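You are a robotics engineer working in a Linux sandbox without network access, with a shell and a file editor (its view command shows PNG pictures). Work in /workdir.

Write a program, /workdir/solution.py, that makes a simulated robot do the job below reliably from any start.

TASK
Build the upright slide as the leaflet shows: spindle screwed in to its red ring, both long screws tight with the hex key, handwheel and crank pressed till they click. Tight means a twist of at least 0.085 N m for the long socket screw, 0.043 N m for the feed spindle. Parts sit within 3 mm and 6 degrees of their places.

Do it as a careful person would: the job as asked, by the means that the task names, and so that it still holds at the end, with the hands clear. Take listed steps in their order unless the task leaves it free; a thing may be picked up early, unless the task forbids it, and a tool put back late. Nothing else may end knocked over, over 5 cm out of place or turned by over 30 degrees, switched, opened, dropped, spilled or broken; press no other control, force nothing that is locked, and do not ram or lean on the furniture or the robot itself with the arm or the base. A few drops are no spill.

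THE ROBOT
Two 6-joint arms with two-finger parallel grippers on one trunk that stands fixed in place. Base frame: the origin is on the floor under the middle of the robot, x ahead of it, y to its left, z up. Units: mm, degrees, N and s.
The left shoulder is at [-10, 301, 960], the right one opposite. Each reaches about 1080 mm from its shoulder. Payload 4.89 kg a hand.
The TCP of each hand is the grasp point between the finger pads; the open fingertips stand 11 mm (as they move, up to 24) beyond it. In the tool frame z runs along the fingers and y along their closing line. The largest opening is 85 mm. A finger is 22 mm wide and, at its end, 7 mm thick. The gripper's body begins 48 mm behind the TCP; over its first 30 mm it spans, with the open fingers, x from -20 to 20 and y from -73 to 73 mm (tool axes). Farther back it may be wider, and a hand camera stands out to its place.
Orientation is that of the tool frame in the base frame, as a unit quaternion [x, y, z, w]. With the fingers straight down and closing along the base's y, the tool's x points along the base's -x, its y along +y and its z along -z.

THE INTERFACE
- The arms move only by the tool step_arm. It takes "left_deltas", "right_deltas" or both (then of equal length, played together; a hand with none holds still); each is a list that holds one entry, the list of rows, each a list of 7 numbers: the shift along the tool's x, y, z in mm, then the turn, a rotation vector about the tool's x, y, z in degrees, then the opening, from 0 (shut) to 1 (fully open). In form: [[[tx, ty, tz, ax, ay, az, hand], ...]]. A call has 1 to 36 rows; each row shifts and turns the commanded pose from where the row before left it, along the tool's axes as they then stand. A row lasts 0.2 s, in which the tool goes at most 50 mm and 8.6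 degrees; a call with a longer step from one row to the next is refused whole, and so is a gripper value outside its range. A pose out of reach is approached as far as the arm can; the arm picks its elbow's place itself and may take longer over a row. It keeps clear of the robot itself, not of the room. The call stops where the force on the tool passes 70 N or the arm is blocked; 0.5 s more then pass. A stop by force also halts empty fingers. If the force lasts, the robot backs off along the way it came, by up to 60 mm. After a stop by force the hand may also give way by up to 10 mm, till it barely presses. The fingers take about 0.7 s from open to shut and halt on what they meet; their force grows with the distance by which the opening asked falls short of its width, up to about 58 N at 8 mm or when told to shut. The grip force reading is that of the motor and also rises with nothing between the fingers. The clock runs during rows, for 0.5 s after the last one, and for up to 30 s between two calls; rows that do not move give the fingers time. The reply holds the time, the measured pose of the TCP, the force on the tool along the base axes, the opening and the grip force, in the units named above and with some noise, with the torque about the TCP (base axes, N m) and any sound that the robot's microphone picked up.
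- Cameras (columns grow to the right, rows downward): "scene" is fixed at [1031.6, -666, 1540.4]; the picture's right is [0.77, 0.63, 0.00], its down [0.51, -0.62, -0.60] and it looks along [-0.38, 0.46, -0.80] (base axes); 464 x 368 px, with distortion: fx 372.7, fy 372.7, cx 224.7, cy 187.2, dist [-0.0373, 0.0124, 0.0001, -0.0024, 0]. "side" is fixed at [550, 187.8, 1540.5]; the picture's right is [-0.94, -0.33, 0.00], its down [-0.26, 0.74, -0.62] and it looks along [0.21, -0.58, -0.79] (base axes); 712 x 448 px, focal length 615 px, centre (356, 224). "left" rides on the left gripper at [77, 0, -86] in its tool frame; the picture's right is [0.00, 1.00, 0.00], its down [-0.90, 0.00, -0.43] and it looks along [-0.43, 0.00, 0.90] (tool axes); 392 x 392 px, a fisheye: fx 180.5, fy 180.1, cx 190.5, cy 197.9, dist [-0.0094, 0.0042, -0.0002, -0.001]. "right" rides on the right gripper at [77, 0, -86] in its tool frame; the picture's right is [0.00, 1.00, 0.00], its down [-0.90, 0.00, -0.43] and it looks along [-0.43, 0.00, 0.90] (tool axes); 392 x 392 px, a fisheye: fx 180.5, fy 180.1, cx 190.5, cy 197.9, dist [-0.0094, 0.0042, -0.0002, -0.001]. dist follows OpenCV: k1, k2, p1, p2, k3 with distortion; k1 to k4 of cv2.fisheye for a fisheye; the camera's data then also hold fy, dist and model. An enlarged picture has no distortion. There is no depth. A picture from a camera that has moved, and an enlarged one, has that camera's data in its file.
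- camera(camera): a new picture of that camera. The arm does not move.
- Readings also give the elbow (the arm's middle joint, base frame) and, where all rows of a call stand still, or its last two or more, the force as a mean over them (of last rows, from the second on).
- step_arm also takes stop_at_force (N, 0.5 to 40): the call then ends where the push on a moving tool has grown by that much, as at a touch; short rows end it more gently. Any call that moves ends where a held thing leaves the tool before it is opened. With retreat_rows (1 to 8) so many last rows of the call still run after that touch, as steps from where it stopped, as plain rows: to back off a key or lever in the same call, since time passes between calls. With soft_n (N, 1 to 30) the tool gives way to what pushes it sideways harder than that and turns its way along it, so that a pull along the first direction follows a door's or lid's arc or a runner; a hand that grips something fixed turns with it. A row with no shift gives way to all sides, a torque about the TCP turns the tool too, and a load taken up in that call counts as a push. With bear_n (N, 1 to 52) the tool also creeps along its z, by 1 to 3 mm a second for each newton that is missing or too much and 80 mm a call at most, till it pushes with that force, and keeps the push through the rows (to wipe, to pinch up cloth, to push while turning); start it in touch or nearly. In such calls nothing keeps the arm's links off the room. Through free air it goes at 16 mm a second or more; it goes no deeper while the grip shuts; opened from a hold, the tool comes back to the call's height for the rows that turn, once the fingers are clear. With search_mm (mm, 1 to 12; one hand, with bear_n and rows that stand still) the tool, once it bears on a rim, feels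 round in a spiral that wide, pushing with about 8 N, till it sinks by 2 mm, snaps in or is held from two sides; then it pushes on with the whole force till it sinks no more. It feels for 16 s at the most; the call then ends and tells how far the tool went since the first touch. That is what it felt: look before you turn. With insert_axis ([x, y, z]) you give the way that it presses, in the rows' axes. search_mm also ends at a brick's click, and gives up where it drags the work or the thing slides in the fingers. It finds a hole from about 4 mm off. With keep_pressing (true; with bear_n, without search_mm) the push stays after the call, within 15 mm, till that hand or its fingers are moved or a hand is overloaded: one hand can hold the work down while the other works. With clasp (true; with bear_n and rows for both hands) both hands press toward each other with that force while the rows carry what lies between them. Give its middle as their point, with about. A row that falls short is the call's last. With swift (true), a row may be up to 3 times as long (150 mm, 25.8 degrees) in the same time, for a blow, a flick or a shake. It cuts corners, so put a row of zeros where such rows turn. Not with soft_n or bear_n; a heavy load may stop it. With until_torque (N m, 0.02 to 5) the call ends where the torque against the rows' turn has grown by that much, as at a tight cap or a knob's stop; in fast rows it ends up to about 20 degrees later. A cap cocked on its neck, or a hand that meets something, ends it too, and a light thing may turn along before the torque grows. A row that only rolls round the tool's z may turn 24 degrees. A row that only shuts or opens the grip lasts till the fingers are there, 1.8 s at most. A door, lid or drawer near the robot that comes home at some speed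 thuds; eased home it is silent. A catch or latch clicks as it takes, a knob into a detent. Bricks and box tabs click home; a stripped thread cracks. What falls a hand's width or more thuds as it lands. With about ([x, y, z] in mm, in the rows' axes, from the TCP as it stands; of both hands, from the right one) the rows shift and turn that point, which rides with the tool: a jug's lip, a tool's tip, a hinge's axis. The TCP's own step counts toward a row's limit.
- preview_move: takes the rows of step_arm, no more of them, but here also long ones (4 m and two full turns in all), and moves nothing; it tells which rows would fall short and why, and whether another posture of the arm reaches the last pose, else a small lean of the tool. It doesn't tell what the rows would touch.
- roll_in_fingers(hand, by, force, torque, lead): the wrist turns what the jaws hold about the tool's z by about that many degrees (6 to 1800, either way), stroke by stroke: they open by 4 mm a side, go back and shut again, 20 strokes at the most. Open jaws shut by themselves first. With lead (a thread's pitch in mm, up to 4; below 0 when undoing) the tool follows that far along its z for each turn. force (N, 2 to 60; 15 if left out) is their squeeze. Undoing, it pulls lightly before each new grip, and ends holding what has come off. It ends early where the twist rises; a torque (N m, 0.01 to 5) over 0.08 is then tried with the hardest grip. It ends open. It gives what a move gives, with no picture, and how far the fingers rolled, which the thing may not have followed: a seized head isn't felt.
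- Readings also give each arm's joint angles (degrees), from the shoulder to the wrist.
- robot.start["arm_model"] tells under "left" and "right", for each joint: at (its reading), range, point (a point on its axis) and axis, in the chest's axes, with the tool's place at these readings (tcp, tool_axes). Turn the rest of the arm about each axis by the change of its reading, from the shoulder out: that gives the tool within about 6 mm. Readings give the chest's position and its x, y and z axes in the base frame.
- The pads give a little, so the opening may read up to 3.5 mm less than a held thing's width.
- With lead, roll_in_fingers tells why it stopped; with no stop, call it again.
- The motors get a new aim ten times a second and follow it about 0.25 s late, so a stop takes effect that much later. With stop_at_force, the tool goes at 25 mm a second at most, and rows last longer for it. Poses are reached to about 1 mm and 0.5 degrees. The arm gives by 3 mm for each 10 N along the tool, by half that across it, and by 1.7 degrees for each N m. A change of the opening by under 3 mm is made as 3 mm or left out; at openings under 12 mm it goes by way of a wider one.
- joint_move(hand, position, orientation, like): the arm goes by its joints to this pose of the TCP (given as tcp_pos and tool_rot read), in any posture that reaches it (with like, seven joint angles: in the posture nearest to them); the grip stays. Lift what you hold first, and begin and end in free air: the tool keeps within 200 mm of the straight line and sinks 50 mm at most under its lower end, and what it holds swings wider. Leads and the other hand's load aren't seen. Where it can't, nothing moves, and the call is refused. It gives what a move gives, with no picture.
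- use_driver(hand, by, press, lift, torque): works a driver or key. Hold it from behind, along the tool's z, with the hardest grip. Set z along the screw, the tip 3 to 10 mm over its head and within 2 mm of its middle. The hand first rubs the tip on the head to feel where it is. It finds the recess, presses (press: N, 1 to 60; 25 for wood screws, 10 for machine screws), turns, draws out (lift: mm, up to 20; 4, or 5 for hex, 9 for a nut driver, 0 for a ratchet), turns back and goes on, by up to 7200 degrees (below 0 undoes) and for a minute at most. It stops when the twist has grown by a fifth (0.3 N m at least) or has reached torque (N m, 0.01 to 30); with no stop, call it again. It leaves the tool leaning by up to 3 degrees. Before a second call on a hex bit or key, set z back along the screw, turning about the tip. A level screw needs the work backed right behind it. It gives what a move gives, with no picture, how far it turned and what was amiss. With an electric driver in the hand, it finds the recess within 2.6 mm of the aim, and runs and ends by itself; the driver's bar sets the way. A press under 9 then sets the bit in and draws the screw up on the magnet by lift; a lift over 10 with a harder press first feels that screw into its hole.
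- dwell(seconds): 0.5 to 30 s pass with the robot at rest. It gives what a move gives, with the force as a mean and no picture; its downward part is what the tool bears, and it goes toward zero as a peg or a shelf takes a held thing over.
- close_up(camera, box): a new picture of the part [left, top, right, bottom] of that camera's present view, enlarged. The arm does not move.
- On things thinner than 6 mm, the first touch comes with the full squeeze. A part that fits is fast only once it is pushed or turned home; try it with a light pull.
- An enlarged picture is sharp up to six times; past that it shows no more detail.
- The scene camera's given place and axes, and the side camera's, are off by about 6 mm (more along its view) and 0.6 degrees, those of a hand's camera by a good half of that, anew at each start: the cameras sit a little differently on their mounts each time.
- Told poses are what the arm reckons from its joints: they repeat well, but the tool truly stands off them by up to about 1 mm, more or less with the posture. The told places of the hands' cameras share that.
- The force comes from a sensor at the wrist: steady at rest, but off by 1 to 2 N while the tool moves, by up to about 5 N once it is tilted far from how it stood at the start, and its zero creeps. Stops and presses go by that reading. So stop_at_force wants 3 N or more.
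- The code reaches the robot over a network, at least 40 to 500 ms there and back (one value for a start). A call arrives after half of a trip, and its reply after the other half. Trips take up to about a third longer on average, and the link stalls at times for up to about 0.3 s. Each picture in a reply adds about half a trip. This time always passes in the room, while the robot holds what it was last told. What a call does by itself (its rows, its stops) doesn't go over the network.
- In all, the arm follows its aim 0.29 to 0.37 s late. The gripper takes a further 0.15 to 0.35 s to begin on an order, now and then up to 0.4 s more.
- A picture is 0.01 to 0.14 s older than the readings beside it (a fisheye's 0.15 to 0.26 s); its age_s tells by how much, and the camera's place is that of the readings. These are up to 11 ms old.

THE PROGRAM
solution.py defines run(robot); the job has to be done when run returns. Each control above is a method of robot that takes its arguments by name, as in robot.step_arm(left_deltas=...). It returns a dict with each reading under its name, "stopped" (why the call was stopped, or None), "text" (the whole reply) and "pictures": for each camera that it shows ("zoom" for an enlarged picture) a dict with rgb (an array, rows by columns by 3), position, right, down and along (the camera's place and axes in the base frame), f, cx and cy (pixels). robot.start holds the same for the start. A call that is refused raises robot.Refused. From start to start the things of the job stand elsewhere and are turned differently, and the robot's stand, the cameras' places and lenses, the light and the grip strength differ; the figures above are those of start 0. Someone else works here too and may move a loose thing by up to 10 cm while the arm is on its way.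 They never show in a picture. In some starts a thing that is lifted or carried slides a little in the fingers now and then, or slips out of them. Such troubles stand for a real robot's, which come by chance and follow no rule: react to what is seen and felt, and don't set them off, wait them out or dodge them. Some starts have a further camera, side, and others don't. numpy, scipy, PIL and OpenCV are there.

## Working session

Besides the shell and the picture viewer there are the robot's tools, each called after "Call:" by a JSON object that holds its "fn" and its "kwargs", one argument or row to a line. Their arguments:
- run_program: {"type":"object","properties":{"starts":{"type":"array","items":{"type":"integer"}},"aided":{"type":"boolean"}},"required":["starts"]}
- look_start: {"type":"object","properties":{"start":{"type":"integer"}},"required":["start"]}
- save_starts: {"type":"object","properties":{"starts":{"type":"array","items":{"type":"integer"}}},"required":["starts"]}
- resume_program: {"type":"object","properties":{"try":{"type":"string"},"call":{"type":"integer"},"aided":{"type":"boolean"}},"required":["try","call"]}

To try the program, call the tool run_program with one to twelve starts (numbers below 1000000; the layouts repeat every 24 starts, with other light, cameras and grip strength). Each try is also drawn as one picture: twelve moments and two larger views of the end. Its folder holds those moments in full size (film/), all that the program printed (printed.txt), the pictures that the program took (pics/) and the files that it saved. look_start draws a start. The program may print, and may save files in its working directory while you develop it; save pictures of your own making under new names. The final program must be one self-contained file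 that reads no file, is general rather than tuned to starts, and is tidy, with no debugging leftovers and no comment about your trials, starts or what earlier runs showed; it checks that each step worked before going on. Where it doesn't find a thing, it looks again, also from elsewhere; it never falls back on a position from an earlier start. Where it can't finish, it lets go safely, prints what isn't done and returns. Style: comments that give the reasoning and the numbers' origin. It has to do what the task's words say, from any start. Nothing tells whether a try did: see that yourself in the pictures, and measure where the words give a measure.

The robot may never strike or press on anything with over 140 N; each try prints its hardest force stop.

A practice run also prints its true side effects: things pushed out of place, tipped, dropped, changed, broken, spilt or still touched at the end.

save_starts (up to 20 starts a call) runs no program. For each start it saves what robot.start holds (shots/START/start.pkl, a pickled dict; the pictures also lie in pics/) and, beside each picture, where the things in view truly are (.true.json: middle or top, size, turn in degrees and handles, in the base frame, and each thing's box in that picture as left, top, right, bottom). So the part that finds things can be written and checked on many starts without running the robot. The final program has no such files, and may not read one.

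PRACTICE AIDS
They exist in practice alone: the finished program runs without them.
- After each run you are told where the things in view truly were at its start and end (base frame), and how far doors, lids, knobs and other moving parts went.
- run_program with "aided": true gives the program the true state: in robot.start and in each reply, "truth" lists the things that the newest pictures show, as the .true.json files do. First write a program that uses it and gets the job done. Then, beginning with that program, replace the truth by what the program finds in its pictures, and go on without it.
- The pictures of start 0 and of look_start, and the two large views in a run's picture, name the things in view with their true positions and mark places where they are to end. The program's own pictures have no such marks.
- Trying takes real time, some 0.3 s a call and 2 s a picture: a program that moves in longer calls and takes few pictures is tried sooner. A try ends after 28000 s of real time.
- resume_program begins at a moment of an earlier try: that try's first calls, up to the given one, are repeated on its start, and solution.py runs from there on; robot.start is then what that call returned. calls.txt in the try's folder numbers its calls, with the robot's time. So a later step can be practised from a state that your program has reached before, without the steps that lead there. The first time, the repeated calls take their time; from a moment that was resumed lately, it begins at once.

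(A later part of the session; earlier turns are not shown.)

```bash
cd /workdir && cat p4_hand.py
```

```text
# ------------------------------------------------------------------------------------- arms

# Link sizes, worked out from robot.start["arm_model"]: the wrist's offset from the plane of the
# arm, upper arm, forearm, the link between the wrist's bends, and from there to the TCP.
WRIST_OFFSET, UPPER_ARM, FOREARM, WRIST_LINK, TOOL_LENGTH = 134, 425, 392, 100, 242
LONGEST_SPAN = UPPER_ARM + FOREARM - 2.5
ROLL_LIMIT = 168  # the last joint stops at 175 degrees
FULL_OPENING = 85
NOMINAL_MOUNT = shift([76.6, 0, -85.5]) @ turn(Y, -25.45) @ turn(Z, 90)  # the camera in the tool
# Hand yaw and lean, distance, and the view's tilt and bearing; yaws count from the arm's direction.
CALIBRATION_VIEWS = ((0, 0, 170, 0, 0), (0, 0, 260, 0, 0), (0, 0, 190, 22, 180), (0, 0, 190, 22, 90),
                     (0, -35, 170, 28, 0), (0, 15, 170, 35, 180), (100, 0, 170, 0, 0), (-100, 0, 170, 0, 0))
ROUTE_MARGIN = 14  # fast moves stray a few mm from their line
SLIDE = 8  # with that margin, enough for a part that slides as far as the pads let it
ARM_MARGIN = 12  # where the arm stops; in passing, half of it will do
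CRUISING_HEIGHT = 50  # the table, the tallest loose part, is 42 high


def tip_reach(opening):
    """How far the fingertips stand beyond the TCP; they swing back as they open."""
    return np.interp(opening, [0, 12, 25, 42, 64, 85], [22.9, 23.2, 22.7, 21.2, 16.7, 9.7])


@functools.lru_cache(None)
def gripper(opening):
    """The hand's shape in the tool frame, as pictures of it show, and points on its surface."""
    shape, inner, tip = Shape(), opening / 2, tip_reach(opening)
    # Each finger's outer flank runs from its tip over a knuckle to a knee beside the palm.
    knee, knee_y = -61 - 0.28 * opening, 62 + opening / 12
    flank = [knee, tip - 51, tip - 18, tip - 6], [knee_y, inner + 32, inner + 13, inner + 7]
    levels = [*(tip - np.array([0, 6, 14, 22, 30, 38, 46, 55, 64, 74])), -97]
    for side in (-1, 1):
        for bottom, top in zip(levels, levels[1:]):
            outer, half_x = np.interp([top, bottom], *flank).max(), 11 + 3 * (top < tip - 23)
            shape.solid((-half_x, half_x), (side * inner, side * outer), (top, bottom))
        shape.solid((-20, 20), (side * inner, side * (inner + 14)), (-70, tip - 37))  # inner link
    shape.solid((-20, 20), (-42, 42), (-104, -55))  # palm
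    shape.solid((-39, 39), (-39, 39), (-170, -100), is_round=True)  # motor
    shape.solid((-55, -30), (-20, 20), (-122, -86))  # junction box
    # The camera and its bracket take up room, but can't block the camera's own view.
    camera = Shape().solid((62, 97), (-16, 16), (-118, -84)).solid((30, 62), (-16, 16), (-135, -110))
    points = np.vstack([shape.surface(7.5), camera.surface(9)])
    # Points where two solids meet lie inside the whole.
    inside = np.all([shape.distance(points + 0.5 * side * axis) < 0.1 for axis in (X, Y, Z) for side in (-1, 1)], 0)
    return shape, np.unique(points[~inside].round(1), axis=0)


def between(start, end, long_way=False, step=15.0, step_angle=5.0):
    """Poses from one to another: the hand's lean and its spin about the upright change evenly."""
    def split(pose):
        normal = np.cross(-Z, pose[:3, 2])
        lean = normal / (length(normal) + 1e-12) * np.arctan2(length(normal), -pose[2, 2])
        return lean, heading(-Rotation.from_rotvec(-lean).apply(pose[:3, 0]))
    (lean0, yaw0), (lean1, yaw1) = split(start), split(end)
    spin = wrapped(yaw1 - yaw0)
    spin -= 360 * np.sign(spin) * long_way
    way, angle = end[:3, 3] - start[:3, 3], abs(spin) + np.degrees(length(lean1 - lean0))
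    count = int(max(length(way) / step, angle / step_angle)) + 1
    poses = []
    for share in np.arange(1, count + 1) / count:
        pose = tool_pose(start[:3, 3] + share * way, yaw0 + share * spin)
        pose[:3, :3] = cv2.Rodrigues(lean0 + share * (lean1 - lean0))[0] @ pose[:3, :3]
        poses.append(pose)
    return poses


def least_gap(spots, obstacles, enough, radii=0.0):
    """The least gap, up to `enough`, from points or balls to the obstacles."""
    (things, lows, highs), reach = obstacles, np.max(radii) + enough
    near = np.flatnonzero(((spots.max(0) + reach > lows) & (spots.min(0) - reach < highs)).all(1))
    return min([enough, *[(things[i].distance(spots, reach) - radii).min() for i in near]])


def around(point, field):
    return point + field / 2 * np.array([X, -X, Y, -Y, (X + Y) / 1.5, (X - Y) / 1.5, (Y - X) / 1.5, -(X + Y) / 1.5])


class Hand:
    """One arm with its gripper and camera."""

    def __init__(self, robot, name, bench):
        self.robot, self.name, self.bench = robot, name, bench
        self.side = 1 if name == "left" else -1
        start = self.reply = robot.start
        self.shoulder = np.add(start["arm_model"][name]["point"][0], start["chest position"])
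        self.lens = start["pictures"][name]
        self.mount = NOMINAL_MOUNT
        self.opening = FULL_OPENING  # as last asked for
        self.held, self.hold = None, None  # the part in the fingers and its pose in the tool frame
        self.held_width = None
        self.is_askew = False  # whether the held part sits in some way that can't be measured
        self.rough_hold = None  # as at the grasp; measuring starts from here, so errors don't add up
        self.sounds = []
        self.other = None

    # Readings

    def reading(self, key):
        return self.reply[f"{self.name}_{key}"]

    @property
    def pose(self):
        pose = shift(self.reading("tcp_pos"))
        pose[:3, :3] = Rotation.from_quat(self.reading("tool_rot")).as_matrix()
        return pose

    @property
    def width(self):
        return self.reading("gripper_width")

    @property
    def slide(self):
        """How far the held part has been seen to slide since it was grasped."""
        return abs(self.hold - self.rough_hold)[2, 3]

    # Reach and room

    def posture(self, pose):
        """The last joint's angle and balls (x, y, z, radius) that cover the arm; None out of reach."""
        axis = pose[:3, 2]
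        wrist = pose[:3, 3] - TOOL_LENGTH * axis - self.shoulder
        if length(wrist[:2]) < 2 * WRIST_OFFSET:
            return None
        bearing = np.radians(heading(wrist)) + self.side * np.arcsin(WRIST_OFFSET / length(wrist[:2]))
        outward = np.array([np.cos(bearing), np.sin(bearing), 0])
        leftward = np.array([-outward[1], outward[0], 0])
        link = np.cross(axis, leftward)
        if length(link) < 0.5:  # the wrist would be near its singular posture
            return None
        link /= length(link)
        bend, inward = wrist - WRIST_LINK * link, -self.side * leftward
        span = np.hypot(bend @ outward, bend[2])
        roll = np.degrees(np.arctan2(-link @ pose[:3, 1], -link @ pose[:3, 0]))
        if not 200 < span < LONGEST_SPAN or abs(roll) > ROLL_LIMIT:
            return None
        rise = np.arctan2(bend[2], bend @ outward) + np.arccos(
            (UPPER_ARM ** 2 + span ** 2 - FOREARM ** 2) / (2 * UPPER_ARM * span))
        elbow = UPPER_ARM * (np.cos(rise) * outward + np.sin(rise) * Z)
        hub = bend - WRIST_OFFSET * inward
        limbs = ((138 * inward, elbow + 138 * inward, 60, 9), (elbow + 150 * inward, elbow, 62, 4),
                 (elbow, hub, 56, 14), (hub, bend, 44, 5),
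                 (bend - 20 * link, wrist, 44, 4), (wrist - 20 * axis, wrist + 90 * axis, 42, 4))
        return roll, np.vstack([np.c_[np.linspace(a, b, count) + self.shoulder, np.full(count, radius)]
                                for a, b, radius, count in limbs])

    def obstacles(self, ignore=()):
        """All that this arm must not touch, the other arm included, each with its bounding box."""
        things = [thing for thing in self.bench.things if thing is not self.held and thing not in ignore]
        other, posture = Shape(), self.other.posture(self.other.pose)
        for *middle, radius in posture[1] if posture else ():
            other.solid(*[(value - radius, value + radius) for value in middle], is_round=True)
        things.append(Thing(Shape().solid((-100, 100), (-75, 75), (-170, 25)), self.other.pose))
        things += [Thing(other, np.eye(4))] * bool(posture)
        corners = np.array([thing.corners() for thing in things])
        return things, corners.min(1), corners.max(1)

    def arm_gap(self, pose, obstacles, enough=ARM_MARGIN):
        """The least gap, up to `enough`, from the arm's links to anything."""
        posture = self.posture(pose)
        if posture is None:
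            return -np.inf
        return least_gap(posture[1][:, :3], obstacles, enough, posture[1][:, 3])

    def clearance(self, pose, obstacles, opening=None, load=None, enough=ROUTE_MARGIN, margin=ARM_MARGIN):
        """The least gap, up to `enough`, from the hand and its load (tool frame points) to anything.

        Where the arm's links don't keep their margin, there is none at all.
        """
        if self.arm_gap(pose, obstacles, margin + 1) < margin:
            return -np.inf
        points = gripper(round(self.width if opening is None else opening))[1]
        return least_gap(carry(pose, points if load is None else np.vstack([points, load])), obstacles, enough)

    def load(self):
        """Points on the held part, in the tool frame, as it is and as it would be after a slide."""
        if self.held is None:
            return None
        points = carry(self.hold, self.held.shape.surface(8))
        return np.vstack([points, points - SLIDE * self.pose[2, :3]])

    def raised(self, pose, height):
        """The pose at this height or above, drawn toward the shoulder if the arm's reach needs it."""
        inward = (self.shoulder - pose[:3, 3]) * [1, 1, 0]
        for pull in range(0, 200, 8):
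            corner = shift(max(0, height - pose[2, 3]) * Z + pull * inward / length(inward)) @ pose
            if self.posture(corner):
                break
        return corner

    def route(self, goal, start=None):
        """The lowest clear way as legs of (end, whether it spins the long way, least gap), or None."""
        start, obstacles, load = self.pose if start is None else start, self.obstacles(), self.load()
        margin = np.clip(self.arm_gap(start, obstacles) - 2, -20, ARM_MARGIN / 2)
        ends = [(pose[:3, 3], max(self.clearance(pose, obstacles, load=load, margin=margin), -5))
                for pose in (start, goal)]
        if ends[1][1] < 1:
            return None

        def leg(begin, end, long_way):
            poses, least = between(begin, end, long_way), np.inf
            postures = [self.posture(pose) for pose in poses]
            if None in postures or abs(np.diff([roll for roll, _ in postures])).max(initial=0) > 40:
                return None
            for pose in poses:
                # Straight over the ends a narrow gap will do; it has to open up away from them.
                wanted = [min(gap - 1, 2) + 0.4 * length((pose[:3, 3] - spot)[:2]) for spot, gap in ends]
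                gap = self.clearance(pose, obstacles, load=load, margin=margin)
                if gap < min(ROUTE_MARGIN - 1, *wanted):
                    return None
                least = min(least, gap)
            return end, long_way, least

        def over(pose, height):
            # Loose parts may have been moved, so all but short ways pass over the tallest of them.
            points = np.vstack([gripper(round(self.width))[1], *[load] * (load is not None)])
            lacking = self.bench.height + CRUISING_HEIGHT - carry(pose, points)[:, 2].min()
            is_far = length((goal - start)[:2, 3]) > 25
            return self.raised(pose, max(height, pose[2, 3] + lacking * is_far))

        def ways():
            heights = np.arange(min(start[2, 3], goal[2, 3], 1090), 1100, 25)
            yield from ([over(start, height), over(goal, height)] for height in heights)
            # Far out, the arm can rise only by drawing in, and may first have to swing clear.
            for height, swing in itertools.product(heights[::-2], (8, -8)):
                aside = turn(Z, swing, self.shoulder) @ over(start, 0)
                yield [over(start, 0), aside, over(aside, height), over(goal, height)]
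            bearing = heading(start[:3, 3] + goal[:3, 3] - 2 * self.shoulder)
            hub = upright(self.shoulder, bearing) @ tool_pose([560, 0, 110], 0)
            yield from ([over(start, height), hub, over(goal, height)] for height in (940, 1000, 1060))

        for corners in ways():
            legs = []
            for begin, end in zip([start, *corners], [*corners, goal]):
                if not np.allclose(begin, end) and None not in legs:
                    legs.append(leg(begin, end, False) or leg(begin, end, True))
            if None not in legs:
                return legs
        return None

    # Moving

    def call(self, control, **arguments):
        try:
            self.reply = getattr(self.robot, control)(**arguments)
        except self.robot.Refused as refusal:
            raise Setback(f"{control} was refused: {refusal}") from None
        self.sounds += [line for line in self.reply["text"].splitlines() if line.startswith("heard")]
        if self.held is not None:
            self.held.pose = self.pose @ self.hold
            if self.width < self.held_width / 2:
                part, self.held = self.held, None
                raise Dropped(part)
            if abs(self.width - self.held_width) > 2.5 and not self.is_askew:
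                self.is_askew = True
                raise Setback(f"the {self.held.name} has turned in the fingers")
        return self.reply["stopped"]

    def play(self, rows, **options):
        """Runs rows of six numbers; returns why they were stopped, if they were."""
        rows = [[*map(float, row), self.opening / FULL_OPENING] for row in rows]
        for first in range(0, len(rows), 36):
            stopped = self.call("step_arm", **{f"{self.name}_deltas": [rows[first:first + 36]]}, **options)
            if stopped:
                return stopped
        return None

    def follow(self, poses, rest=0, **options):
        """Rows are reckoned from where the tool is read to be, so no error adds up between moves."""
        poses = [self.pose, *poses]
        rows = [np.r_[(inverse(a) @ b)[:3, 3], rotation_between(a, b)] for a, b in zip(poses, poses[1:])]
        return self.play(rows + [np.zeros(6)] * rest, **options)

    def line(self, goal, step=40.0, long_way=False, **options):
        return self.follow(between(self.pose, goal, long_way, step, 8.3), **options)

    def rise(self, distance, step=20.0, **options):
        """Straight up, as far as the arm reaches."""
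        poses = [pose for pose in between(self.pose, shift(distance * Z) @ self.pose, step=2) if self.posture(pose)]
        if poses:
            self.line(poses[-1], step, **options)

    def back_off(self):
        """Draws the open fingers off what they held: back along them, or else straight up."""
        goal = self.pose @ shift(-28 * Z)
        if self.posture(goal):
            self.line(goal, step=10)
        else:
            self.rise(28, step=10)

    def lower(self, distance, force, step=3.0, **options):
        """Straight down until something pushes back; True if it did."""
        return bool(self.line(shift(-distance * Z) @ self.pose, step, stop_at_force=force, **options))

    def travel(self, goal):
        """Goes to a pose by a clear way, slowly where that is narrow, and comes to rest."""
        legs = self.route(goal)
        if legs is None:
            raise Unreachable("no clear way for the arm")
        for end, long_way, gap in legs:
            stopped = self.line(end, 40 if gap > 9 else 14, long_way, rest=3 * (end is legs[-1][0]))
            if stopped:
                raise Setback(f"a move was {stopped}")

    def regroup(self):
        """Leaves a corner for a pose high over the mat, by way of any pose near by that leads there."""
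        middle = self.bench.middle
        goal = self.raised(tool_pose(middle, heading(middle - self.shoulder)), middle[2] + 300)
        for way, twist in np.random.default_rng(0).uniform(-1, 1, (60, 2, 3)) * np.linspace(0, 1, 60)[:, None, None]:
            via = shift(100 * way) @ self.pose @ turn(twist, 25)
            if self.posture(via) and self.route(via) is not None and self.route(goal, via) is not None:
                self.travel(via)
                return self.travel(goal)

    def settle(self, goal, point=(0, 0, 0), within=0.35):
        """Works off the joints' play until a point of the tool frame stands where the goal has it.

        Each try ends going down, so that going on downward does not shift the play again.
        Turning back takes the play along, about 0.6 mm, so small misses are made up only in part.
        """
        for tries in range(4):
            miss = carry(goal, point) - carry(self.pose, point)
            askew = length(rotation_between(self.pose, goal))
            if length(miss[:2]) < within and abs(miss[2]) < 1.5 and askew < 0.6:
                return
            share = 0.4 if tries and length(miss) < 1.2 else 1
            aim = goal if askew > 0.5 else shift(share * miss) @ self.pose
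            above = [shift(height * Z) @ aim for height in (5, 2.5, 0)]
            self.follow(between(self.pose, above[0]) + above, rest=1)

    def roll(self, degrees, rest=0, **options):
        """Turns the hand about its own axis, in the longest rows that are allowed for it."""
        count = int(abs(degrees) / 24) + 1
        return self.play([[0, 0, 0, 0, 0, degrees / count]] * count + [np.zeros(6)] * rest, **options)

    def pause(self):
        self.play([np.zeros(6)] * 5)

    def set_fingers(self, opening):
        self.opening = opening
        self.play([np.zeros(6)] * 2)

    # Looking

    def snap(self, points):
        """An enlarged picture that takes in these points."""
        pixels = project(self.lens, self.pose @ self.mount, points)
        size = self.lens["rgb"].shape[0]
        # A sixth of the view is as sharp as it gets; boxes much over 160 px come back distorted.
        box = int(np.clip(np.ptp(pixels, axis=0).max(), size / 6 + 1, 160))
        left, top = np.clip((pixels.min(0) + pixels.max(0) - box) / 2, 0, size - box).astype(int).tolist()
        data = self.robot.close_up(camera=self.name, box=[left, top, left + box, top + box])["pictures"]["zoom"]
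        # The picture's axes have one more decimal than the tool's reading, so they give its turn.
        tool = moved_to(camera_pose(data) @ inverse(NOMINAL_MOUNT), self.pose[:3, 3])
        blockers = [Thing(gripper(max(0, round(self.width - 3)))[0], tool)] + [self.held] * bool(self.held)
        return Picture(data, tool @ self.mount, tool, blockers)

    def look(self, point, field, *arguments, **options):
        """Goes to a view of a spot and takes an enlarged picture that is `field` wide there."""
        pose = self.view(point, field, *arguments, **options)
        if pose is None:
            raise Unreachable("no place from which to look")
        self.travel(pose)
        return self.snap(around(point, field))

    def view(self, point, field, distance=160.0, like=None, bearing=None, tilts=(0, 8, 16, 24, 32, 40)):
        """The tool's pose for seeing a spot from as nearly straight above as the arm allows, or None.

        From there a place doesn't depend on heights, and with the hand turned as it will be
        to work there (`like`), the errors of the arm and the camera's mount largely cancel.
        The view tilts toward the shoulder if it must, or toward `bearing` if that is given.
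        """
        like = self.pose if like is None else like
        bearing = heading(self.shoulder - point) if bearing is None else bearing
        turns = [like] + [tool_pose(point, yaw, lean) for lean in (0, -20, 20, -40, 40) for yaw in range(0, 360, 20)]
        options = []
        for tilt, extra, hand in itertools.product(tilts, (0, 30, 60, 100), turns):
            ray = -(upright((0, 0, 0), bearing) @ turn(Y, tilt))[:3, 2]
            camera = hand[:3, :3] @ self.mount[:3]
            if ray @ camera[:, 2] > np.cos(np.radians(38)):
                cost = 6 * tilts.index(tilt) ** 1.3 + extra / 10 + length(rotation_between(like, hand)) / 12
                options.append((cost + 2 * (hand is not like), moved_to(hand, point - (distance + extra) * ray - camera[:, 3])))
        spots = point + min(0.25 * field, 30) * np.array([0 * X, X, -X, Y, -Y])
        obstacles, load = self.obstacles(), self.load()

        def is_good(pose):
            own = [Thing(gripper(round(self.width))[0], pose)]
            own += [Thing(self.held.shape, pose @ self.hold)] if self.held else []
            return (self.posture(pose) and in_sight(spots, carry(pose, self.mount[:3, 3]), own).all()
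                    and self.clearance(pose, obstacles, load=load) >= ROUTE_MARGIN - 2)

        good = filter(is_good, (pose for _, pose in sorted(options, key=lambda option: option[0])))
        return next((pose for pose in itertools.islice(good, 8) if self.route(pose) is not None), None)

    def measure_hold(self, is_at_seat=False):
        """Measures how the held part sits in the fingers; False if the picture doesn't show it well."""
        part = self.held
        points = carry(part.pose, part.shape.surface(8))
        picture = self.snap(part.middle + 1.25 * (np.vstack([points, points - 6 * Z]) - part.middle))
        # At its seat, a rod's tip is hidden or may be taken for the rim of the hole.
        is_tip_seen = not (is_at_seat and part.shape.is_rod)
        part.pose = picture.tool @ (self.rough_hold if is_tip_seen else self.hold)
        found = match_held(picture, part, GRIPS[part.name].spot, is_tip_seen)
        if found.quality > 0.5:
            self.hold = inverse(picture.tool) @ found.pose
        part.pose = self.pose @ self.hold
        return found.quality > 0.5

    def sight(self, anchors):
        """Views of the two column tops from all sides, as (picture, which column, pixel).

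        Turning the hand shows where the camera sits across it; leaning it shows how far along.
        """
        middle, sightings = anchors.mean(0), []
        outward = heading(middle - self.shoulder)
        for yaw, lean, distance, tilt, bearing in CALIBRATION_VIEWS:
            try:
                picture = self.look(middle, 80, distance, tool_pose(middle, outward + yaw, lean),
                                    outward + bearing, (tilt,))
            except Unreachable:
                continue
            for i, anchor in enumerate(anchors):
                found = match(picture, Thing(COLUMN_TOP, shift(anchor)), flat_play(anchor, 12))
                if found.quality > 0.65:
                    sightings.append((picture, i, picture.project(found.pose[:3, 3])))
        if len(sightings) < 1.2 * len(CALIBRATION_VIEWS):
            raise Setback("too few views of the columns to calibrate the camera")
        return sightings

    def calibrate(self, sightings, anchors, height_error):
        """Finds the camera's true mount and returns the places of the sighted column tops."""
        def unpack(values):
            mount = NOMINAL_MOUNT @ shift(values[:3]) @ turn(values[3:6], 1)
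            return mount, anchors + np.c_[values[7:].reshape(2, 2), [values[6]] * 2]

        def misses(values):
            mount, places = unpack(values)
            seen = [(project(picture.lens, picture.tool @ mount, places[i]) - pixel)
                    * length(places[i] - picture.eye) / picture.lens["f"] for picture, i, pixel in sightings]
            # A sighting is good to 0.2 mm; the mount is said to be off by some 4 mm and 0.4 degrees.
            return np.r_[np.ravel(seen) / 0.2, values[:7] / [4, 4, 6, 0.4, 0.4, 0.4, height_error]]

        solution = least_squares(misses, np.zeros(11), loss="soft_l1")
        if np.median(abs(solution.fun)) > 1.5:
            raise Setback("the views of the columns disagree")
        self.mount, places = unpack(solution.x)
        return places

    def touch(self, point):
        """Rests the shut fingertips on a point; returns how much higher than that they stopped."""
        self.set_fingers(0)
        poses = [tool_pose(point + (tip_reach(0) + 12) * Z, yaw) for yaw in range(0, 360, 30)]
        obstacles = self.obstacles()
        pose = max(poses, key=lambda pose: self.clearance(pose, obstacles, enough=8)
                   - length(rotation_between(self.pose, pose)) / 100)
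        self.travel(pose)
        self.settle(pose, within=0.5)
        if not self.lower(19, force=5, step=1.2):
            self.rise(19)
            raise Setback("nothing is felt where a part should be")
        return self.pose[2, 3] - tip_reach(0) - point[2]

    def draw_in(self):
        """Pulls the hand a stretch toward its shoulder, which is safe before the room is known."""
        inward = (self.shoulder - self.pose[:3, 3]) * [1, 1, 0]
        if length(inward) > 450:
            self.line(shift(90 * inward / length(inward) + 20 * Z) @ self.pose, rest=3)

    def park(self):
        """Folds the arm in, as far out of the other's way as the room allows."""
        for bearing in range(15, -75, -15):
            pose = turn(Z, self.side * bearing, self.shoulder) @ tool_pose(self.shoulder + [390, 0, 130], 0)
            if self.clearance(pose, self.obstacles(), enough=50) >= 50 and self.route(pose) is not None:
                return self.travel(pose)
```

```bash
cd /workdir && sed -n 1,420p p6_job.py
```

```text
# ------------------------------------------------------------------------------------ finding

class Lookout:
    """Keeps what is known of the bench up to date."""

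    def __init__(self, robot):
        self.robot, self.bench = robot, Bench()
        self.hands = [Hand(robot, name, self.bench) for name in ("left", "right")]
        self.hands[0].other, self.hands[1].other = self.hands[::-1]
        self.hand = None  # the one that works
        self.built = []  # the foot and what has been fitted
        self.lost = []  # the parts whose places aren't known
        self.pictures = []  # of surveys that did not find them all
        self.setbacks = 0  # in all
        self.tries = 0  # that have failed at the present step

    def named(self, kind):
        return [part for part in self.bench.parts if part.name == kind]

    def unfitted(self, kind):
        for part in self.named(kind):
            if part not in self.built:
                return part
        raise Setback(f"the {kind} has not been found")

    @property
    def foot(self):
        return self.built[0] if self.built else self.unfitted("foot")

    @property
    def key(self):
        return self.unfitted("key")

    def find_bench(self):
        """Finds the racks, picks the nearer arm for the work and calibrates its camera."""
        pictures, bench = self.robot.start["pictures"], self.bench
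        if self.setbacks:
            for hand in self.hands:
                hand.draw_in()
            pictures = {name: self.robot.camera(camera=name)["pictures"][name] for name in pictures}
        score, frame = rack_guesses([Picture(data) for data in pictures.values()])[0]
        if score < 0.15:
            raise Setback("the racks are not to be seen")
        bench.set_frame(frame)
        hand = self.hand = min(self.hands, key=lambda hand: length(hand.shoulder - bench.middle))
        hand.other.park()
        hand.set_fingers(0)
        picture = hand.look(Thing(RACKS, frame).middle, 230, 270)

        def fit_racks(frame, plays):
            found = match(picture, Thing(RACKS, frame), plays)
            if found.quality < 0.5:
                raise Setback("the racks are not where they seemed to be")
            bench.set_frame(found.pose)

        def column_tops():
            return np.array([column.top for column in self.named("column")])

        fit_racks(frame, flat_play(Thing(RACKS, frame).middle, 30, 6) + [Play(Z, 8)])
        sightings = hand.sight(column_tops())
        tops = hand.calibrate(sightings, column_tops(), height_error=10)
        # Pictures give the height to 2 mm only, which is too coarse for the flat parts.
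        tops += hand.touch(tops[0]) * Z
        hand.rise(15)
        tops = hand.calibrate(sightings, tops, height_error=0.1)
        picture.pose = picture.tool @ hand.mount
        fit_racks(shift((tops - column_tops()).mean(0)) @ bench.frame, flat_play(tops.mean(0), 1, 2))
        self.lost = [Thing(SHAPES[kind], None, kind) for kind in LOOSE_PARTS]

    def overview(self):
        """Pictures that cover the mat; after a setback they are taken from other places."""
        self.bench.unsurveyed = True
        if self.hand.held is None:
            self.hand.set_fingers(0)
        aside = 40 * upright((0, 0, 0), 140 * self.setbacks)[:3, 0] * (self.setbacks > 0)
        pictures = []
        # The fingers hide a corner of each picture, so the views overlap by half.
        for row, y in enumerate((90, -60, -210, -360)):
            for x in (-20, 95, 210)[::(-1) ** row]:
                with contextlib.suppress(Unreachable):
                    pictures.append(self.hand.look(carry(self.bench.frame, aside + [x, y, 0]), 290, 320))
        return pictures

    def survey(self):
        """Looks over the mat for the parts whose places aren't known, the large ones first."""
        self.pictures = self.pictures[-12:] + self.overview()
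        self.bench.find_leaflet(self.pictures)
        for part in sorted(self.lost, key=lambda part: -np.prod(part.shape.high - part.shape.low)):
            ways = rests(part.name) if self.setbacks else rests(part.name)[:1]
            pose = self.bench.recognise(self.pictures, part.name, ways)
            if pose is not None:
                part.pose, part.hole = pose, None
            if pose is not None or part.hole:  # what is not on the mat may be in its hole after all
                self.lost.remove(part)
                self.bench.parts.append(part)
        if self.lost:
            missing = ", ".join(part.name for part in self.lost)
            # It may have been taken for another part, so the next survey starts afresh.
            for part in self.loose():
                self.lose(part)
            raise Setback(f"not found: {missing}")
        self.bench.unsurveyed, self.pictures = False, []

    def loose(self):
        """The parts that lie on the mat."""
        return [part for part in self.bench.parts
                if part not in self.built and part is not self.hand.held and not part.hole]

    def lose(self, part):
        self.bench.parts.remove(part)
        self.lost.append(part)

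    def find_again(self, picture, part):
        """The pose of a part that lies on the mat near where it was, or None."""
        found = match_lying(picture, part, 10, 8)
        if found.quality < 0.9:
            found = max(found, match_lying(picture, part, 30, 15), key=lambda found: found.quality)
        # A block that has been pushed along itself still has three quarters of its edges in
        # line.  Only once it has been searched for in vain is a low quality put down to the light.
        return found.pose if found.quality > (0.8 if self.tries < 2 else 0.6) else None

    def inspect(self, part):
        """Measures a part that is not yet fitted from straight above."""
        top = part.middle + (part.corners()[:, 2].max() - part.middle[2]) * Z
        field = 2 * length(part.corners()[:, :2] - top[:2]).max() + 20
        picture = self.hand.look(top, field, max(160, 1.45 * field)).behind(self.bench.known)
        if part.hole:
            pivot = carry(part.pose, part.hole.depth / 2 * Z)
            plays = [Play(Z, 12, pivot)] * (part.name == "key")
            lean = min(np.degrees(2 / part.hole.depth), 8)  # the holes are up to 2 mm too wide
            found = match(picture, part, plays + [Play(axis, lean, pivot) for axis in (X, Y)])
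            pose = found.pose if found.quality > 0.6 else None
        else:
            pose = self.find_again(picture, part)
        if pose is None:
            self.lose(part)
            raise Setback(f"the {part.name} is not where it was")
        part.pose = pose
        if part.name == "handwheel":
            hole = shift([CRANK_OFFSET, 0, part.shape.high[2]])
            spin = max(range(0, 360, 3),
                       key=lambda spin: edge_fit(picture, Thing(CRANK_HOLE, part.pose @ turn(Z, spin) @ hole)))
            part.pose = part.pose @ turn(Z, spin)
            part.pose = match(picture, part, [Play(Z, 3, part.position)]).pose

    def look_at_foot(self, like=None):
        """A picture from high enough over the slide for its upper parts not to hide the foot."""
        top = self.foot.top
        stack = max(part.corners()[:, 2].max() for part in self.built) - top[2]
        return self.hand.look(top, 170, 250 + stack * (stack > 110), like)

    def track_foot(self, like=None):
        """Measures the foot afresh and moves all that is built with it."""
        foot = self.foot
        pose = self.find_again(self.look_at_foot(like).behind(self.bench.parts), foot)
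        motion = (self.search_foot() if pose is None else pose) @ inverse(foot.pose)
        for part in self.built:
            part.pose = motion @ part.pose

    def search_foot(self):
        """The pose of a foot that has been pushed aside, which is taken to turn it but little."""
        pictures, was = self.overview(), self.foot.pose
        pose = self.bench.recognise(pictures, "foot", rests("foot"), instead_of=self.built)
        self.bench.unsurveyed = False
        if pose is None:
            raise Setback("the foot is not to be found")
        return pose if pose[:3, 0] @ was[:3, 0] > 0 else pose @ turn(Z, 180)

    def aim(self, marks, like):
        """The motion that takes these faces from where they should be to where they are seen."""
        expected = np.array([mark.position for mark in marks])
        middle = expected.mean(0)
        picture = self.hand.look(middle, 45 + length(expected[-1] - expected[0]), 140, like).behind(self.built)
        found = [match(picture, mark, flat_play(mark.position, 4.5)) for mark in marks]
        if min(mark.quality for mark in found) < 0.5:
            raise Setback("the seat is not to be seen")
        seen = np.array([mark.pose[:3, 3] for mark in found])
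        spin = wrapped(heading(seen[-1] - seen[0]) - heading(expected[-1] - expected[0]))
        return shift(seen.mean(0) - middle) @ turn(Z, spin, middle)


# ----------------------------------------------------------------------------------- handling

NUDGES = [0 * X] + [0.8 * upright((0, 0, 0), angle)[:3, 0] for angle in (0, 120, 240, 60, 180, 300)]
HEIGHT_SLACK = 2.0  # felt heights repeat to 0.7 mm, and the arm is off by up to 1 mm
FITTING_LEANS = (0, 10, -10)
ANY_LEAN = (0, 15, -15, 25, -25, 35, -35, 45, -45, 55, -55)
TIPPING_LEANS = (20, -20, 35, -35, 45, -45)  # a part that lies is stood up by a quarter turn of the hand


class Handler(Lookout):
    """Picks parts up and puts them down."""

    def __init__(self, robot):
        super().__init__(robot)
        self.bad_grasps = []  # the tool's poses at grasps that have just gone wrong
        self.origin = None  # the pose and hole from which the held part was taken

    def plans(self, part, places, lift):
        """The grasps with which a part can be taken up and fitted at one of the places."""
        leans = FITTING_LEANS if part.pose[2, 2] > 0.9 else TIPPING_LEANS
        if part.hole and part is self.key:  # it can't be moved nearer first
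            leans = FITTING_LEANS + (20, -20, 30, -30)
        verdicts = {}
        for grasp in grasps(self.hand, part, leans, GRIPS[part.name].ways[:1]):
            # Grasps that differ only by a round part's own spin fare alike at the places.
            kind = (grasp.hold[:3, 2:] if len(places) > 2 else grasp.hold[:3]).round(1) + 0.0
            if kind.tobytes() not in verdicts:
                verdicts[kind.tobytes()] = best_placing(self.hand, part, grasp.hold, grasp.width, places, lift)
            if verdicts[kind.tobytes()] is not None:
                yield grasp

    def is_usable(self, grasp):
        """Whether there is a way to a grasp and it is unlike those that have gone wrong."""
        return (all(length(rotation_between(grasp.pose, pose)) > 12 or length((grasp.pose - pose)[:3, 3]) > 25
                    for pose in self.bad_grasps) and self.hand.route(self.approach(grasp)) is not None)

    def approach(self, grasp):
        return self.hand.raised(shift(HOVER * Z) @ grasp.pose, grasp.pose[2, 3] + HOVER + 15)

    def fetch(self, part, places, lift):
        """Takes up a part such that it can be fitted at one of the places from `lift` above."""
        for _ in range(4):
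            self.inspect(part)
            grasp = next(filter(self.is_usable, itertools.islice(self.plans(part, places, lift), 10)), None)
            if grasp is not None:
                return self.pick(part, grasp)
            if part.hole:
                break
            self.relocate(part, lambda: any(self.plans(part, places, lift)))
        self.bad_grasps.clear()
        raise Setback(f"no way to take hold of the {part.name}")

    def pick(self, part, grasp):
        hand, hole = self.hand, part.hole
        hand.travel(self.approach(grasp))
        hand.set_fingers(grasp.opening)
        hand.settle(shift(HOVER * Z) @ grasp.pose, within=0.5)
        self.bad_grasps.append(grasp.pose)
        if hand.lower(hand.pose[2, 3] - grasp.pose[2, 3], force=6, step=2.5):
            short = hand.pose[2, 3] - grasp.pose[2, 3]
            hand.rise(1 if short < 2 else HOVER)
            if short >= 2:
                raise Setback(f"the fingers met something above the {part.name}")
        hand.set_fingers(0)
        if not -4 < hand.width - grasp.width < 2.5:
            hand.set_fingers(grasp.opening)
            hand.rise(HOVER)
            raise Setback(f"the fingers did not close on the {part.name}")
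        self.bad_grasps.clear()
        self.origin = part.pose, hole
        # Closing has centred the part between the pads.
        hold = inverse(hand.pose) @ part.pose
        hand.held, hand.held_width, hand.is_askew, part.hole = part, hand.width, False, None
        hand.hold = hand.rough_hold = shift(-(hold - grasp.hold)[1, 3] * Y) @ hold
        lift = hole.depth + 10 if hole else 18
        if hole and not hand.posture(shift(lift * Z) @ hand.pose):
            hand.line(self.tipping(hole) @ hand.pose)
        hand.rise(lift, step=8)

    def tipping(self, hole):
        """The lean toward the shoulder that a hole in the rack allows; it adds 8 mm to the reach."""
        inward = (self.hand.shoulder - hole.pose[:3, 3]) * [1, 1, 0]
        return turn(np.cross(Z, inward / length(inward)), 1.5, carry(hole.pose, hole.depth / 2 * Z))

    def free_places(self, part):
        """Poses on the mat and well in reach, the right way up; near and roomy ones come first."""
        hand, bench = self.hand, self.bench
        spots = carry(bench.frame, [[x, y, 0] for x in range(-40, 250, 25) for y in range(-440, 140, 25)])
        reach = length((spots - hand.shoulder)[:, :2])
        room = bench.room(spots, [part]) - np.sort(part.shape.high - part.shape.low)[1] / 2
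        fixed = hand.obstacles(ignore=bench.parts)
        arm_room = [hand.arm_gap(tool_pose(spot + 30 * Z, 0), fixed, 30) for spot in spots]
        usable = (reach > 520) & (reach < 840) & (room > 12) & (np.array(arm_room) > ARM_MARGIN + 8)
        cost = length(spots - part.middle) - 6 * np.minimum(room, 60) + 2 * np.maximum(reach - 760, 0)
        rest = rests(part.name)[0]
        yaw = heading(part.pose[:3, :3] @ rest[0, :3])
        return [upright(spot, yaw + spin) @ rest for spot in spots[usable][np.argsort(cost[usable])][:60]
                for spin in sorted(range(-150, 181, 30), key=abs)]

    def any_grasps(self, part):
        """Grasps that will do for moving a part; the hand leans and the arm comes as close as need be."""
        is_toppled = part.pose[2, 2] < rests(part.name)[0][2, 2] - 0.5
        for margin, way in itertools.product((ARM_MARGIN, ARM_MARGIN / 2), GRIPS[part.name].ways):
            yield from itertools.islice(grasps(self.hand, part, TIPPING_LEANS if is_toppled else ANY_LEAN,
                                               [way], margin), 6)

    def find_move(self, part, suits, places=None):
        """A grasp and a place with which a loose part can be moved to where it `suits`, or None."""
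        options = list(itertools.islice(filter(self.is_usable, self.any_grasps(part)), 6))
        for place in (places or self.free_places(part)) * bool(options):
            if self.bench.gap(part, place) > 10:
                grasp = next((grasp for grasp in options if best_placing(
                    self.hand, part, grasp.hold, grasp.width, [place], HOVER) is not None), None)
                if grasp is not None and suppose(part, suits, pose=place):
                    return grasp, place
        return None

    def move(self, part, suits):
        """Moves a loose part that has just been inspected to where it `suits`; False if it can't."""
        found = self.find_move(part, suits)
        if found:
            self.pick(part, found[0])
            self.set_down([found[1]])
        return bool(found)

    def relocate(self, part, suits):
        """Moves a loose part to where it `suits`, or else moves what stands in the way of that."""
        if self.move(part, suits):
            return
        for other in sorted([self.key, *self.loose()], key=lambda other: length(other.middle - part.middle)):
            # The key goes back to its rack afterward, so the new place has to suit with it there.
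            wanted = functools.partial(suppose, other, suits, pose=other.pose) if other.hole else suits
            found = other is not part and suppose(other, functools.partial(self.find_move, part, wanted),
                                                  pose=shift(-500 * Z) @ other.pose)
            if not found:
                continue
            is_free = functools.partial(self.find_move, part, wanted, [found[1]])
            if other.hole:
                self.stand(other, [(hole, [spin]) for hole in self.key_holes(part) for spin in (90, -90, 0)
                                   if suppose(other, is_free, pose=hole.pose @ turn(Z, spin))])
                self.inspect(part)
                self.move(part, wanted)
                return self.return_key()
            self.inspect(other)
            if self.move(other, is_free):
                return
        self.bad_grasps.clear()
        raise Setback(f"the {part.name} is out of reach")

    def key_holes(self, part):
        """Where the key can stand while a part is moved: in its rack or in the loose head plate."""
        holes = [self.key.hole, *self.bench.free_holes("screw")]
        for plate in self.named("head plate"):
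            if plate in self.loose() and plate is not part:
                poses = [plate.pose @ shift(x * X) for x in BOTH_COLUMNS]
                poses.sort(key=lambda pose: length(pose[:3, 3] - self.hand.shoulder))
                holes += [Hole(pose, plate.shape.high[2], PLATE_HOLE) for pose in poses]
        return holes

    def placing(self, places, lift):
        hand = self.hand
        place = best_placing(hand, hand.held, hand.hold, hand.width, places, lift)
        if place is None:
            raise Setback(f"no room to put the {hand.held.name} in place")
        return place

    def check_hold(self):
        """Measures the held part; against another background if it doesn't stand out, or after a setback."""
        hand = self.hand
        for spin in (0, 50, -100)[self.tries % 2:]:
            if spin:
                hand.travel(hand.raised(turn(Z, spin, hand.pose[:3, 3]) @ hand.pose, hand.pose[2, 3] + 20))
            if hand.measure_hold():
                return
        hand.is_askew = True
        raise Setback(f"the {hand.held.name} is not to be made out in the fingers")

    def hover(self, place, entry):
        """Brings the held part over a place, and measures it there: it may have slid on the way."""
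        hand = self.hand
        for _ in range(3):
            before = hand.hold
            poses = [shift((entry + gap) * Z) @ place @ inverse(before) for gap in (18, 12)]
            hand.travel(next(filter(hand.posture, poses), poses[-1]))
            if not hand.measure_hold(is_at_seat=True):
                self.check_hold()
            elif length((hand.hold - before)[:3, 3]) < 2:
                return
        raise Setback(f"the {hand.held.name} does not stay put in the fingers")

    def descend(self, goal):
        """Lowers the held part toward a pose until it is felt.

        Over a long way the arm drifts by enough to lean the loose slide, so that is taken in
        stages, each of which brings the gripped spot back into line.
        """
        hand, part = self.hand, self.hand.held
        spot, aside = GRIPS[part.name].spot, 0 * X
        distance = part.position[2] - goal[2, 3]
        stages = int(distance / 30) + 1
        for _ in range(stages):
            if hand.line(shift(aside - distance / stages * Z) @ hand.pose, 1.6, stop_at_force=8, soft_n=3):
                return
            aside = (carry(goal, spot) - carry(part.pose, spot)) * [1, 1, 0]

    def lower_onto(self, place, entry, is_rest=True):
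        """Lowers the held part to a place that it starts to enter `entry` higher.

        The hand is sent well below a place where the part should come to rest, so that it is
        felt there.  If it is held up on the way, it is lifted a little and tried slightly aside.
        """
        hand, part = self.hand, self.hand.held
        if part.shape.is_rod:
            self.check_hold()  # while its tip is still clear of the seat
        self.hover(place, entry)
        height, slack = entry + 1, min(3, 0.7 * entry)
        for nudge in NUDGES:
            hand.settle(shift(nudge + (height + 2) * Z) @ place @ inverse(hand.hold), hand.hold[:3, 3])
            self.descend(shift(nudge - 9 * is_rest * Z) @ place)
            if part.position[2] - place[2, 3] >= slack:
                hand.measure_hold(is_at_seat=True)  # it may have slid, or been turned by a touch on the rim
            height = part.position[2] - place[2, 3]
            if abs(height) < slack:
                return
            if height < 0:
                break
        if part.name in ("spindle", "screw") and height < 10:
            # A thread catches at the first touch, and would bring the whole slide along.
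            hand.line(turn(Z, 100, part.position) @ hand.pose)
        hand.rise(entry + 18 - height, step=5)
        raise Setback(f"the {part.name} does not go home")

    def let_go(self, place):
        hand = self.hand
        part, hand.held = hand.held, None
        hand.pause()  # a part that is let go while it still rocks may jump
        hand.set_fingers(min(hand.width + 2 * RELEASE_GAP + 1, FULL_OPENING))
```

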